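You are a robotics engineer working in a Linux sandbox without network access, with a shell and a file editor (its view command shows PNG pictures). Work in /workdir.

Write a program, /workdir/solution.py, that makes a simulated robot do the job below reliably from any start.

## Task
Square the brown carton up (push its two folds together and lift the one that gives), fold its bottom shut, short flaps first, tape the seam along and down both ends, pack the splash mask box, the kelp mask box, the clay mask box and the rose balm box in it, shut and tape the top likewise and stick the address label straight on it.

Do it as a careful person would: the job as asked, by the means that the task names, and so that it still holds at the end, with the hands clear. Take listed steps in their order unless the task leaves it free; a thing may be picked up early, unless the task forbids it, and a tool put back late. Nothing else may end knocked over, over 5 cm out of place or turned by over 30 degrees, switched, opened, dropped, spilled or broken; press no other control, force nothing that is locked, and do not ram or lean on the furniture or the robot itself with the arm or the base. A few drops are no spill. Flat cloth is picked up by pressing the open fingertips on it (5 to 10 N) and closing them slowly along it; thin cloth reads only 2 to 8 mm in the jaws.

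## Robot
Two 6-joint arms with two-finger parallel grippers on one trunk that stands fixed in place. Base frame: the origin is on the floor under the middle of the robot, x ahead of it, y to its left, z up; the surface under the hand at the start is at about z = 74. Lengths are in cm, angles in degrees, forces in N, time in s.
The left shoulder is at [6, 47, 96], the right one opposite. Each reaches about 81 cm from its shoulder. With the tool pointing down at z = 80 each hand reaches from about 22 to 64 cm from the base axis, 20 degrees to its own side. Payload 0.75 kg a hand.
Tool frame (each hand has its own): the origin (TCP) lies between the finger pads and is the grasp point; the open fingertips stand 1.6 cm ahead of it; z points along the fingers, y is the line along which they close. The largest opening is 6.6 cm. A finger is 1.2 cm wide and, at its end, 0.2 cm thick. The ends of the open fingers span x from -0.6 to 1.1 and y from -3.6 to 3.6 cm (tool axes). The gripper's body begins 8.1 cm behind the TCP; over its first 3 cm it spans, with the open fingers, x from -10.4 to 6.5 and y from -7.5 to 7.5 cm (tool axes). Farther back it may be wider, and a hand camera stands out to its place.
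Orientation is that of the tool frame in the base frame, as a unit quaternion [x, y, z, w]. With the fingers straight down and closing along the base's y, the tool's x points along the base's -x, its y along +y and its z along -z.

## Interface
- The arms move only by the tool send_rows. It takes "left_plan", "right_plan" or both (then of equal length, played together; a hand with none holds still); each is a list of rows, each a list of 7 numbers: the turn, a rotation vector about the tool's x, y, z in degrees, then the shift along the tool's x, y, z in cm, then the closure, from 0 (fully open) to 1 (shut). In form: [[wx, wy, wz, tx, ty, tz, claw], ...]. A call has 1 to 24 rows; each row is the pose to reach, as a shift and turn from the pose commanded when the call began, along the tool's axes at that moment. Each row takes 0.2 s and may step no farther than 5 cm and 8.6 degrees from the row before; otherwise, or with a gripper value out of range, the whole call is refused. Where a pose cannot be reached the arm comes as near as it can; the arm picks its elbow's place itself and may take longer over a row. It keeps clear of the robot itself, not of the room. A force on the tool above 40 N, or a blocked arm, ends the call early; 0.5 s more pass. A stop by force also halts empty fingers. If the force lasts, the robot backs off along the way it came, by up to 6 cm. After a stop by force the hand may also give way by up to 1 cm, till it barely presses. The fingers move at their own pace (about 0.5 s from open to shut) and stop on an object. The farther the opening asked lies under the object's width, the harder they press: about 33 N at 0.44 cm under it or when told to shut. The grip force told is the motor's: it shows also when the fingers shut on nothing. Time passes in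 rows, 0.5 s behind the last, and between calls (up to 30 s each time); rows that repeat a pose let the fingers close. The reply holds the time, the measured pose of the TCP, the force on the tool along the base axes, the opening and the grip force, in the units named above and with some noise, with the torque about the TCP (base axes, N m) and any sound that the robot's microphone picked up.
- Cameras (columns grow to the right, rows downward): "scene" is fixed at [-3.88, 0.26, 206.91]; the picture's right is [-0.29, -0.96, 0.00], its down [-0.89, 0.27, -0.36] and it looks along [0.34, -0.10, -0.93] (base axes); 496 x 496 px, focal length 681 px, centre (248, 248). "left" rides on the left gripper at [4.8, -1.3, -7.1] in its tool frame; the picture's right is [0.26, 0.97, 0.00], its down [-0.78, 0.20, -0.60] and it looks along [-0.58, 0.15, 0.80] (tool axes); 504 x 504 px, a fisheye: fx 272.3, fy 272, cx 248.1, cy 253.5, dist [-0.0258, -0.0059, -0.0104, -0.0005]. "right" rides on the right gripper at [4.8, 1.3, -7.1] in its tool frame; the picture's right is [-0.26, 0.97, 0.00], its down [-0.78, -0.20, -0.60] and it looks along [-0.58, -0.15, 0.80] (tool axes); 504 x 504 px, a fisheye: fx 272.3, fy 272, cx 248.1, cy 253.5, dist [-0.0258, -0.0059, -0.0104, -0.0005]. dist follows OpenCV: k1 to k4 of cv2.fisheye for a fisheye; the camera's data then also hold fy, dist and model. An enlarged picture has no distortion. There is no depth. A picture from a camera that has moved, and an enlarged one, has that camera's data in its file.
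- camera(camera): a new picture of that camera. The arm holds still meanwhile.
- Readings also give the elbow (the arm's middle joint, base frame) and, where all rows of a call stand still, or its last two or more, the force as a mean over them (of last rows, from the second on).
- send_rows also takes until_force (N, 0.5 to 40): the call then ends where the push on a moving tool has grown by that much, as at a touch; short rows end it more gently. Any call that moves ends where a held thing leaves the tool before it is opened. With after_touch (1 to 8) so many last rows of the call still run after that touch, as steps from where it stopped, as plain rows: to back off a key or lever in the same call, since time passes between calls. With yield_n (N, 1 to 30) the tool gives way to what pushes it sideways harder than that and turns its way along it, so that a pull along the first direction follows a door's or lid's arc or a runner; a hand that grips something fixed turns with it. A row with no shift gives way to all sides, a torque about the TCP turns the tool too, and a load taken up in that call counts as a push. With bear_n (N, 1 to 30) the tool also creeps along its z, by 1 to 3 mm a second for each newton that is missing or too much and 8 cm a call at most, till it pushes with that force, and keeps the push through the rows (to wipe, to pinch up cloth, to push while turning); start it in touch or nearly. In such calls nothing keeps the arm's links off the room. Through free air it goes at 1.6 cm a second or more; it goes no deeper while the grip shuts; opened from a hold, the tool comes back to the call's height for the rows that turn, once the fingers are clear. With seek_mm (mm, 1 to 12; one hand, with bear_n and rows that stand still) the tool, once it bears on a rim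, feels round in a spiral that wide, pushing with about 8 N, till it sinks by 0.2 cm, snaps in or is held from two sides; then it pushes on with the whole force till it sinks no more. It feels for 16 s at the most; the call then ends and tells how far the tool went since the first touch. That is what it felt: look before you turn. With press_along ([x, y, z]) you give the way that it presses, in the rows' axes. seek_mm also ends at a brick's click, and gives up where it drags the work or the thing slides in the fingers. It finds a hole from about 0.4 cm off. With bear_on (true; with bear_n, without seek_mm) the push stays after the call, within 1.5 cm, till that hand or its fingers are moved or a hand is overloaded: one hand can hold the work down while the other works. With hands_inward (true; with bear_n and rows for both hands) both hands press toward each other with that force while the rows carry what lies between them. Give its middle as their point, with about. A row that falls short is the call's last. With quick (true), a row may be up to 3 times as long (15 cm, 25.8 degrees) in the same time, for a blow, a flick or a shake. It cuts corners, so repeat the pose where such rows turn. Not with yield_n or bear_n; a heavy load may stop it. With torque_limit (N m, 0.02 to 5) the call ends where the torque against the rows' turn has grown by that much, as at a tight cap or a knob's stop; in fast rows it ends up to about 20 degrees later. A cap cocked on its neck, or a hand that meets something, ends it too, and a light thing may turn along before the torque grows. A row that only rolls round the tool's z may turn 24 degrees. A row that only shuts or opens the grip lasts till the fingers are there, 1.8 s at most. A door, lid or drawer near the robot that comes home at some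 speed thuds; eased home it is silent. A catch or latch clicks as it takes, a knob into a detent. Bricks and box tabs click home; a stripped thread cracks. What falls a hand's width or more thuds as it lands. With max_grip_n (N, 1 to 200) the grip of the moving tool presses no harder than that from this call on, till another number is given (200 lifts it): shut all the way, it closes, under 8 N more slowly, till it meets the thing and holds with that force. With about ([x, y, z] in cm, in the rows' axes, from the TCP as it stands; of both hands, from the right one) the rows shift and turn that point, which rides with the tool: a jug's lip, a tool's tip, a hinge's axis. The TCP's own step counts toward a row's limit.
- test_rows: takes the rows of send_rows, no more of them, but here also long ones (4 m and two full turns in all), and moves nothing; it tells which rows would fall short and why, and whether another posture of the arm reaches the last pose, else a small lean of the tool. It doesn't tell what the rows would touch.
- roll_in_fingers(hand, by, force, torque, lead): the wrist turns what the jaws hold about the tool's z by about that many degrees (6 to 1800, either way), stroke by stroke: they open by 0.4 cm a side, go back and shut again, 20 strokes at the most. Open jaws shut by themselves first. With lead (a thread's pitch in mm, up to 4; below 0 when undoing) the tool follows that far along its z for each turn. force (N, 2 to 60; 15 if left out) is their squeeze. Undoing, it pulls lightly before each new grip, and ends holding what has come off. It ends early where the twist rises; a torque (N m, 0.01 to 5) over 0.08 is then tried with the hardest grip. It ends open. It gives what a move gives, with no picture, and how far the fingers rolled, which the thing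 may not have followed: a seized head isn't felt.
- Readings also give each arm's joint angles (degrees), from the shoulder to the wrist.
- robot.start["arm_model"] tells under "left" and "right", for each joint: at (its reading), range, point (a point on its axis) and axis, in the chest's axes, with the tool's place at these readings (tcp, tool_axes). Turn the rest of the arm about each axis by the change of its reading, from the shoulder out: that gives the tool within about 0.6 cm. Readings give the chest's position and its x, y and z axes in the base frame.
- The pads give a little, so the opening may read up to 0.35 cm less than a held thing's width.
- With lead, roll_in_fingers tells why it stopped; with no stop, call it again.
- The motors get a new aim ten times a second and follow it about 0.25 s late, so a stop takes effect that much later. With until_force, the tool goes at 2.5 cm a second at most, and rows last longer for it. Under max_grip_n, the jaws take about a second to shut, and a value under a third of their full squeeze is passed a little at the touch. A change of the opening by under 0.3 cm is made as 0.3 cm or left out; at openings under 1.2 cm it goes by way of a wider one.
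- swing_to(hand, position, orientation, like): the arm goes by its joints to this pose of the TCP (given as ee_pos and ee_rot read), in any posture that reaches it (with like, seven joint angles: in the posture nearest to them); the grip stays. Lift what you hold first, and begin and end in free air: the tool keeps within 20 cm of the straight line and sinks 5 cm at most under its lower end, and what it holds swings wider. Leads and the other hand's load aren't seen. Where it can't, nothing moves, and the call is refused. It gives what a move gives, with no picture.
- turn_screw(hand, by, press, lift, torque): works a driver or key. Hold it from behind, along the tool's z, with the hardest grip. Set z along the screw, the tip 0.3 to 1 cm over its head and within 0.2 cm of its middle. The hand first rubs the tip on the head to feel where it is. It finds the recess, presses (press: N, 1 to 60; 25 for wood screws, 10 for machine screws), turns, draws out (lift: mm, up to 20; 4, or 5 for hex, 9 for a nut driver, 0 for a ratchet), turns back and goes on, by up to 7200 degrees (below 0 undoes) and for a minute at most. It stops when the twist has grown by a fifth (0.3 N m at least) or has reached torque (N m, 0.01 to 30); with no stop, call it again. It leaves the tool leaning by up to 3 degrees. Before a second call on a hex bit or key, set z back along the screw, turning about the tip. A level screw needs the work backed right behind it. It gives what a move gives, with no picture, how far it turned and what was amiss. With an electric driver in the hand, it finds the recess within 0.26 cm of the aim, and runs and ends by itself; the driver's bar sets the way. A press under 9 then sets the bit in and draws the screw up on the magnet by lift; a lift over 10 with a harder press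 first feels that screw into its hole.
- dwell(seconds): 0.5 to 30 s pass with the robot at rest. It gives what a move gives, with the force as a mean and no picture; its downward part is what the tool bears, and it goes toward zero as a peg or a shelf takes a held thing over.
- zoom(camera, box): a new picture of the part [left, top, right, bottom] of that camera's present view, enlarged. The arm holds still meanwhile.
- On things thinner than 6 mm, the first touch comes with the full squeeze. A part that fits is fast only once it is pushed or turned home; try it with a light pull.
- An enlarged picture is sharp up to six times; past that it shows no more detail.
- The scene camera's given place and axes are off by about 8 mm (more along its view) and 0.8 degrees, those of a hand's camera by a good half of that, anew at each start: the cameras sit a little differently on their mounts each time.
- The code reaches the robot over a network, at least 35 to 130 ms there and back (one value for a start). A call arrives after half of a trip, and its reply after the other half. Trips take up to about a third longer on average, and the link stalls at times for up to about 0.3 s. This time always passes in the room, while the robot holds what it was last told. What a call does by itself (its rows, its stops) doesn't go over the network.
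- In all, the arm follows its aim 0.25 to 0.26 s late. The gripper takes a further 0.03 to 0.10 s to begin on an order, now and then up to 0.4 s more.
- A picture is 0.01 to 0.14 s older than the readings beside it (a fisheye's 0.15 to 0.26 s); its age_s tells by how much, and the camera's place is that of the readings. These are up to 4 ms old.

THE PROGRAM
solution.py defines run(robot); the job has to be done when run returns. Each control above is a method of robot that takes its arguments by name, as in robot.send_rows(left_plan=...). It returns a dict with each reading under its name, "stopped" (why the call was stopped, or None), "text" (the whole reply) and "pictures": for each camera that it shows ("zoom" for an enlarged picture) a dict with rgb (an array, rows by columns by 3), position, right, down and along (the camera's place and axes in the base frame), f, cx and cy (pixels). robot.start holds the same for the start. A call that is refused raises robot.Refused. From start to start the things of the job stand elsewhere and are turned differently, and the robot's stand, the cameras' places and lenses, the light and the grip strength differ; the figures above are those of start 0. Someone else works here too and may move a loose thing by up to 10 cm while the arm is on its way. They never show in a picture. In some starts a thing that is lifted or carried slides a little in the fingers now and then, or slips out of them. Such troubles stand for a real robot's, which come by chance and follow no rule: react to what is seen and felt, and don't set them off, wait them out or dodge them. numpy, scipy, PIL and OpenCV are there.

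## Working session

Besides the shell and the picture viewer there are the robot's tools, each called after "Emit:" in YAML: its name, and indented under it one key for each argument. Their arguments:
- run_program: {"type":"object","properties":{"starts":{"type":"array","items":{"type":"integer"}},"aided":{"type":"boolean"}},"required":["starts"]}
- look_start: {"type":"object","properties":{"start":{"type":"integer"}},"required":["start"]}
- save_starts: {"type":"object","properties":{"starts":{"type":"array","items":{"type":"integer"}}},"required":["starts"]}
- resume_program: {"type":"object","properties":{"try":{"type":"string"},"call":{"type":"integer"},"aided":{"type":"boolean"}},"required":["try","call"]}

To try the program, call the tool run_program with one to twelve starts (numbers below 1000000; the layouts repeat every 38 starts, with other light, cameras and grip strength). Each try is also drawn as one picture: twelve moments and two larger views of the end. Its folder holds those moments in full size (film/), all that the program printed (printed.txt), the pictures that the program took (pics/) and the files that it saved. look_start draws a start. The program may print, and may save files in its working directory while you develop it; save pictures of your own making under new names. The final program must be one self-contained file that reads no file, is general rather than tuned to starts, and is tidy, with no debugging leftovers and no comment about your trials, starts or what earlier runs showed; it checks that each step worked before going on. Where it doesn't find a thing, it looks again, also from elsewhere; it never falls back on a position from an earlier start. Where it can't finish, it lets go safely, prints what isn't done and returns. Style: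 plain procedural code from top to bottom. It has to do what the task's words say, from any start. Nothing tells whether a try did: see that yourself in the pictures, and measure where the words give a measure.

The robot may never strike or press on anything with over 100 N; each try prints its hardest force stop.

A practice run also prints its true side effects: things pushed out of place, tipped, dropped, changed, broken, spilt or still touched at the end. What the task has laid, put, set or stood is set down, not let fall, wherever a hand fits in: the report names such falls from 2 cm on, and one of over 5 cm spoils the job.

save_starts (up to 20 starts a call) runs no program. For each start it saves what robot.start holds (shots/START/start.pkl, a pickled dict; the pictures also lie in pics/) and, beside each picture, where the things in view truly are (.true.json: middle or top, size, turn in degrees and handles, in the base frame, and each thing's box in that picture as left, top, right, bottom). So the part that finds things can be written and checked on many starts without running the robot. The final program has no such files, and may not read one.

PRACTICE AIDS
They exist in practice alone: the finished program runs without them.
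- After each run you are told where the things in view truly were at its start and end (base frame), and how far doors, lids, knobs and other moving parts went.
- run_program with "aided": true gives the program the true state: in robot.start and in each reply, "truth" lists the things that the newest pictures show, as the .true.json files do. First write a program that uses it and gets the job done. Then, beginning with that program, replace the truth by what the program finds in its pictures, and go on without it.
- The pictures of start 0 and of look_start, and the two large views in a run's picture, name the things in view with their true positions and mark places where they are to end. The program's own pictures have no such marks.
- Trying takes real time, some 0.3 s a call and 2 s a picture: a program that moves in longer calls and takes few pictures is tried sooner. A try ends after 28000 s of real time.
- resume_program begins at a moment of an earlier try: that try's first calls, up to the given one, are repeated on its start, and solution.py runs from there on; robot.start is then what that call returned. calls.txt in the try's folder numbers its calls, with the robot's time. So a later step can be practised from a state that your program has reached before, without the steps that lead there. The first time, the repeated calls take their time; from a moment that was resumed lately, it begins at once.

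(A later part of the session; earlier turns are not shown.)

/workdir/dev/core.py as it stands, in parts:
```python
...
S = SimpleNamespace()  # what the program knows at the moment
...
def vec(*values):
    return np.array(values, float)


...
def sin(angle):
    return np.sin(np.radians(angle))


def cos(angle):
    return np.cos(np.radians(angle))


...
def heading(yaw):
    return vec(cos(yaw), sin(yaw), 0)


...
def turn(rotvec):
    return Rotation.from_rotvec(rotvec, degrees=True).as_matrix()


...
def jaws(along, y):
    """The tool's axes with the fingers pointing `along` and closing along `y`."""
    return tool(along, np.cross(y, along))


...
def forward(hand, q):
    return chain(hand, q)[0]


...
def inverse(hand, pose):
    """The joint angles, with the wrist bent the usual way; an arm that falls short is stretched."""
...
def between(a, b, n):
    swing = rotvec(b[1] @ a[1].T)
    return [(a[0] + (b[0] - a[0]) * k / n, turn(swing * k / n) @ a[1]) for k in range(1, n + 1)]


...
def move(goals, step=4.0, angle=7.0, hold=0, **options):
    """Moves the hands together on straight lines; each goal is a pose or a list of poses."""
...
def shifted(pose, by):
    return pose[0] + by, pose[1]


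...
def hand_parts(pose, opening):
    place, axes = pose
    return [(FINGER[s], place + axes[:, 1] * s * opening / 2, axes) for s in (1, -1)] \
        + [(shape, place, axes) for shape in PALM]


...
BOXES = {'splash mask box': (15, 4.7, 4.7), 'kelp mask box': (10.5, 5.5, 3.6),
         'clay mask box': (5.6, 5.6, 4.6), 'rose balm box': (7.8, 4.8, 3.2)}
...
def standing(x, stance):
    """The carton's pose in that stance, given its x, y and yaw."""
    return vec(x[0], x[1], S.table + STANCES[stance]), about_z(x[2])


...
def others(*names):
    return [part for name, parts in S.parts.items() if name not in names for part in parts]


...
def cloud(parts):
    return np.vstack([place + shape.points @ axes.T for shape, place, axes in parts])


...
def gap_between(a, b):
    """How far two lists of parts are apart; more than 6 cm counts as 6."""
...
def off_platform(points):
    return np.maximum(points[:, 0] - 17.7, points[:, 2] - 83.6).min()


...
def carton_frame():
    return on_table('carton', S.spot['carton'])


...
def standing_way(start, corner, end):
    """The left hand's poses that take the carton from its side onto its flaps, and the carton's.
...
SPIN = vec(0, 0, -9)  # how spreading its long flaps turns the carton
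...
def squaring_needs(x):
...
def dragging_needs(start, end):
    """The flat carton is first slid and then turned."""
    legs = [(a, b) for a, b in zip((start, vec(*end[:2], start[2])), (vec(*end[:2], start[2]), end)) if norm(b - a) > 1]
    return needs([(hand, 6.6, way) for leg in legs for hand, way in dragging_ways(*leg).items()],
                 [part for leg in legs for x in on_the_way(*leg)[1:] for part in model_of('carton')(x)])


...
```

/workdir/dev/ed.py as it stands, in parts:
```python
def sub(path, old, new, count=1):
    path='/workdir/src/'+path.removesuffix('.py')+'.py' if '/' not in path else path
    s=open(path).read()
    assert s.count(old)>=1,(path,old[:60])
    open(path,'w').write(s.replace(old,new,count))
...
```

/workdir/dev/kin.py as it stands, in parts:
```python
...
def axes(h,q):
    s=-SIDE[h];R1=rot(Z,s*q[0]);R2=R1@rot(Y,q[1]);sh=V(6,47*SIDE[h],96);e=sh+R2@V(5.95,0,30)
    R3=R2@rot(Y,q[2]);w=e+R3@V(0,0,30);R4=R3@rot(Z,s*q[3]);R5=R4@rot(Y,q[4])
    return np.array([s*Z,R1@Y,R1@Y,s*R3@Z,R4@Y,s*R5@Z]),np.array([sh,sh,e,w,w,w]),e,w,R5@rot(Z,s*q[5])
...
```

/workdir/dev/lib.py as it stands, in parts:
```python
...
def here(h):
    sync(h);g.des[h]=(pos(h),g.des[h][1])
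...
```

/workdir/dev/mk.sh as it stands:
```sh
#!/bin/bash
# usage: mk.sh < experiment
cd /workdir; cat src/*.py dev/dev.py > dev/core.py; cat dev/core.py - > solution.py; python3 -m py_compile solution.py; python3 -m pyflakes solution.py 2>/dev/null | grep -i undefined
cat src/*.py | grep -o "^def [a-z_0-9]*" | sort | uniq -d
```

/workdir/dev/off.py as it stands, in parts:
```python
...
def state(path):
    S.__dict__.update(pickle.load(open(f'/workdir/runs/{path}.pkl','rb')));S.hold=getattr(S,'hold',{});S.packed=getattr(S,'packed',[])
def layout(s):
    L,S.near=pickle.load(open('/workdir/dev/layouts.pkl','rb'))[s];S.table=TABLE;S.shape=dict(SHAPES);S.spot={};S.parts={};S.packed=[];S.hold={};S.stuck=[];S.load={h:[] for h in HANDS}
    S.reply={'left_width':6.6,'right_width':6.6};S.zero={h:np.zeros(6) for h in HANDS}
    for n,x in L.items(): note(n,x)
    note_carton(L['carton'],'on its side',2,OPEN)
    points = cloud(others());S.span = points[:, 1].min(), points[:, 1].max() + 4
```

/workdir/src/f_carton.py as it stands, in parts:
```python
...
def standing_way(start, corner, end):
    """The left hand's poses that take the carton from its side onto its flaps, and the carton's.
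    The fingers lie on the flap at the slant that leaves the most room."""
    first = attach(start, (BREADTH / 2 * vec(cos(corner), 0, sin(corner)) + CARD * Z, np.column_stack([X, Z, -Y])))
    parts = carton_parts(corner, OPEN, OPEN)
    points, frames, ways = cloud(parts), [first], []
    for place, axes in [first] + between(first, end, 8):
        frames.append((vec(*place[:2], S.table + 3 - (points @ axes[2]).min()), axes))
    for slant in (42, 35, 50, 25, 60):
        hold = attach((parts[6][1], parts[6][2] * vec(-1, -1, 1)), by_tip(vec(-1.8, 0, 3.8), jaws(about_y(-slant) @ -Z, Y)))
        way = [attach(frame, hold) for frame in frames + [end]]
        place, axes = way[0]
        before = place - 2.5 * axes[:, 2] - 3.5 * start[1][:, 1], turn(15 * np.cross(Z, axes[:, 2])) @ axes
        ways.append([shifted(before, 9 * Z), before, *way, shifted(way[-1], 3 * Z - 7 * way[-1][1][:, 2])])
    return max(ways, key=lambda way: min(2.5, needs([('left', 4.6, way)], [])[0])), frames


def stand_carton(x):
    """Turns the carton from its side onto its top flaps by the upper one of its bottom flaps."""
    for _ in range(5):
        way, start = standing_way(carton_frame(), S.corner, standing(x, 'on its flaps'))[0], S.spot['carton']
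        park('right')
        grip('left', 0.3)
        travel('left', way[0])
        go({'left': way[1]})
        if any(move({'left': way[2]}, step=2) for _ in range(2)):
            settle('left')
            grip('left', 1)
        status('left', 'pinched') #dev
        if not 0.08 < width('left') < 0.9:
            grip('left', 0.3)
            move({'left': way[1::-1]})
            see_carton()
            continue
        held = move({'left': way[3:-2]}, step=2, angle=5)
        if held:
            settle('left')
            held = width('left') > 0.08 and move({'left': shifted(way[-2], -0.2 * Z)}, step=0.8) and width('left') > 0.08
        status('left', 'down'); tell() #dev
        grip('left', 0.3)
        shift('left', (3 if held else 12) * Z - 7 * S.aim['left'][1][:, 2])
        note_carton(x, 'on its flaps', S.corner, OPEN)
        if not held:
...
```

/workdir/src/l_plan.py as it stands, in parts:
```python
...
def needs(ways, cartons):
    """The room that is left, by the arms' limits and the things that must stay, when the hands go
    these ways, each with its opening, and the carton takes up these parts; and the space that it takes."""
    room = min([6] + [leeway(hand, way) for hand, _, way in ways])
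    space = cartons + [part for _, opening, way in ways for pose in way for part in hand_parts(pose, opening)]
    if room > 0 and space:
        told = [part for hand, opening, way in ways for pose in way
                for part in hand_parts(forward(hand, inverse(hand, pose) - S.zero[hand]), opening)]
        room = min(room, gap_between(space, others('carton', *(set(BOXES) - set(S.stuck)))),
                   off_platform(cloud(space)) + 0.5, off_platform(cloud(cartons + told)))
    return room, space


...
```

View /workdir/view/a.png

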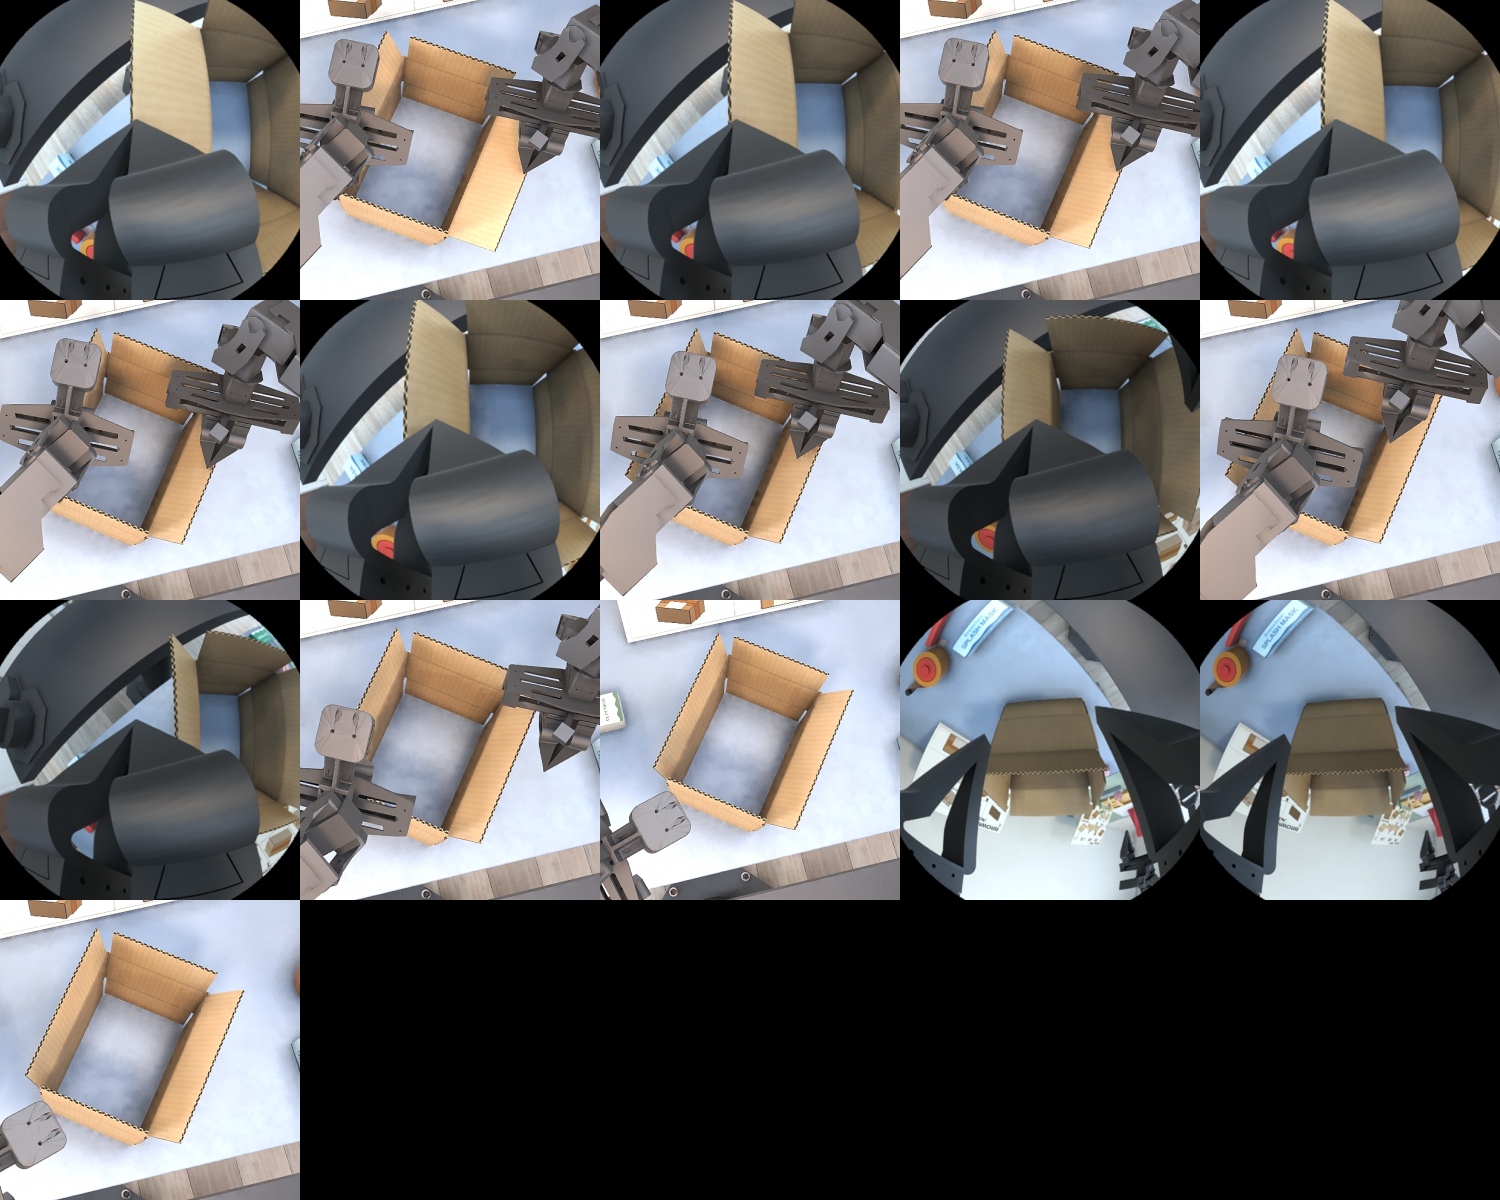

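```bash
cd /workdir; cat > /tmp/t.py <<'E'
exec(open('/workdir/dev/off.py').read())
state('115_start17/s2');print(S.zero)
def told(w): return forward('left',inverse('left',w)-S.zero['left'])
q=vec(82,35,112,-130,59,65);print('at stop',off_platform(cloud(hand_parts(told(forward('left',q)),4.6))))
way,fr=standing_way(carton_frame(),S.corner,standing(S.taping-SPIN,'on its flaps'))
for w in [way[1]]+between(way[1],way[2],4): print('%.2f %.2f'%(off_platform(cloud(hand_parts(w,4.6))),off_platform(cloud(hand_parts(told(w),4.6)))), [round(off_platform(cloud([p])),1) for p in hand_parts(told(w),4.6)])
for wx,wy,pitch,h in ((4,10,0,90),(4,10,20,93.75),(9,2,0,90),(9,2,20,93.75),(14,2,0,86.25),(14,2,20,87.75),(19,2,20,87),(19,2,0,85),(24,2,20,85)):
    z=cos(pitch)*heading(-40)-sin(pitch)*Z;o=[]
    for hh in (h,h+.75):
        pose=vec(wx,wy,hh)+20*z,jaws(z,-Z);o.append(off_platform(cloud(hand_parts(pose,4.6))))
    print(wx,pitch,np.round(o,1))
layout(34);S.stuck=[];S.taping=vec(max(40,S.near+10.5),-10.5,-34);here=S.spot['carton'];print(here,S.near,S.spot['gun'],S.spot['feeder'])
spots=[vec(x,y,here[2]+t) for x in np.arange(S.near+8,56,2.) for y in np.arange(-20,8,2.) for t in (0,12,-12,24,-24,36,-36)]
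r=sorted(((squaring_needs(x)[0],k) for k,x in enumerate(spots)),reverse=True)[:8]
for v,k in r: print('%.2f'%v,spots[k],'%.2f'%dragging_needs(here,spots[k])[0])
E
python3 /tmp/t.py
```

```text
{'left': array([-1.05,  0.06,  0.52,  2.39,  1.21,  0.12]), 'right': array([-0.08,  0.43, -0.13,  0.5 ,  1.36, -0.63])}
at stop -0.4863837512558291
0.25 0.31 [np.float64(7.1), np.float64(0.9), np.float64(0.3), np.float64(5.0), np.float64(5.1), np.float64(4.8)]
-0.16 -0.30 [np.float64(7.3), np.float64(0.6), np.float64(-0.3), np.float64(4.4), np.float64(4.3), np.float64(4.9)]
-0.06 -0.54 [np.float64(7.5), np.float64(0.7), np.float64(-0.5), np.float64(3.9), np.float64(3.5), np.float64(6.1)]
1.36 0.40 [np.float64(7.7), np.float64(2.1), np.float64(0.4), np.float64(3.3), np.float64(2.8), np.float64(7.4)]
2.03 1.78 [np.float64(7.6), np.float64(3.4), np.float64(1.8), np.float64(2.8), np.float64(2.1), np.float64(8.6)]
4 0 [-1.1 -0.3]
4 20 [-1.1 -0.4]
9 0 [-1.1 -0.3]
9 20 [-1.1 -0.4]
14 0 [-0.8 -0.1]
14 20 [-1.4 -1.4]
19 20 [-0.1  0.3]
19 0 [-2.1 -1.3]
24 20 [1. 1.]
[  47.93  -21.47 -107.18] 22 [ 54.7  -60.99  15.52] [ 53.5  15.1 -93. ]
1.24 [ 44.   -18.   -83.18] -7.23
0.97 [ 48.   -18.   -71.18] -9.54
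0.86 [ 46.   -18.   -83.18] -8.37
0.80 [ 44.   -12.   -71.18] -2.34
0.80 [ 42.   -18.   -95.18] -6.13
0.69 [ 46.   -20.   -83.18] -10.01
0.65 [ 42.   -20.   -95.18] -7.83
0.64 [ 46.   -16.   -71.18] -6.75
```

```bash
cd /workdir; cat > /tmp/e.py <<'E'
exec(open('/workdir/dev/ed.py').read())
sub('f_carton.py',"""        before = place - 2.5 * axes[:, 2] - 3.5 * start[1][:, 1], turn(15 * np.cross(Z, axes[:, 2])) @ axes
        ways.append([shifted(before, 9 * Z), before, *way,""","""        inside = place, turn(15 * np.cross(Z, axes[:, 2])) @ axes
        before = shifted(inside, -2.5 * axes[:, 2] - 3.5 * start[1][:, 1])
        ways.append([shifted(before, 9 * Z), before, inside, *way,""")
sub('f_carton.py',"""        if any(move({'left': way[2]}, step=2) for _ in range(2)):""","""        if move({'left': way[2:4]}, step=2):""")
sub('f_carton.py',"move({'left': way[1::-1]})","move({'left': way[2::-1]})")
sub('f_carton.py',"way[3:-2]","way[4:-2]")
sub('l_plan.py',"""        told = [part for hand, opening, way in ways for pose in way
                for part in hand_parts(forward(hand, inverse(hand, pose) - S.zero[hand]), opening)]
        room = min(room, gap_between(space, others('carton', *(set(BOXES) - set(S.stuck)))),
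                   off_platform(cloud(space)) + 0.5, off_platform(cloud(cartons + told)))
""","""        as_read = [part for hand, opening, way in ways for pose in way
                   for part in hand_parts(forward(hand, inverse(hand, pose) - S.zero[hand]), opening)]
        room = min(room, gap_between(space, others('carton', *(set(BOXES) - set(S.stuck)))),
                   off_platform(cloud(cartons + as_read)) + 0.4)
""")
E
python3 /tmp/e.py; grep -n "standing_way\|way\[" dev/mock.py | head; seq 0 37 | OMP_NUM_THREADS=1 xargs -P2 -n5 python3 /tmp/sq.py 2>&1 | sort -n | cut -c1-140 | grep -v "OK.*cpu [0-9]* $"
```

```text
6 OK shifts 4 drags 0 cdrag 1 slides 0 cpu 22 reach l lift_fold.lift 0.2
29 OK shifts 5 drags 0 cdrag 1 slides 0 cpu 28 reach l lift_fold.lift 0.1
```

```bash
cd /workdir; dev/mk.sh </dev/null
```

```text
(no output)
```

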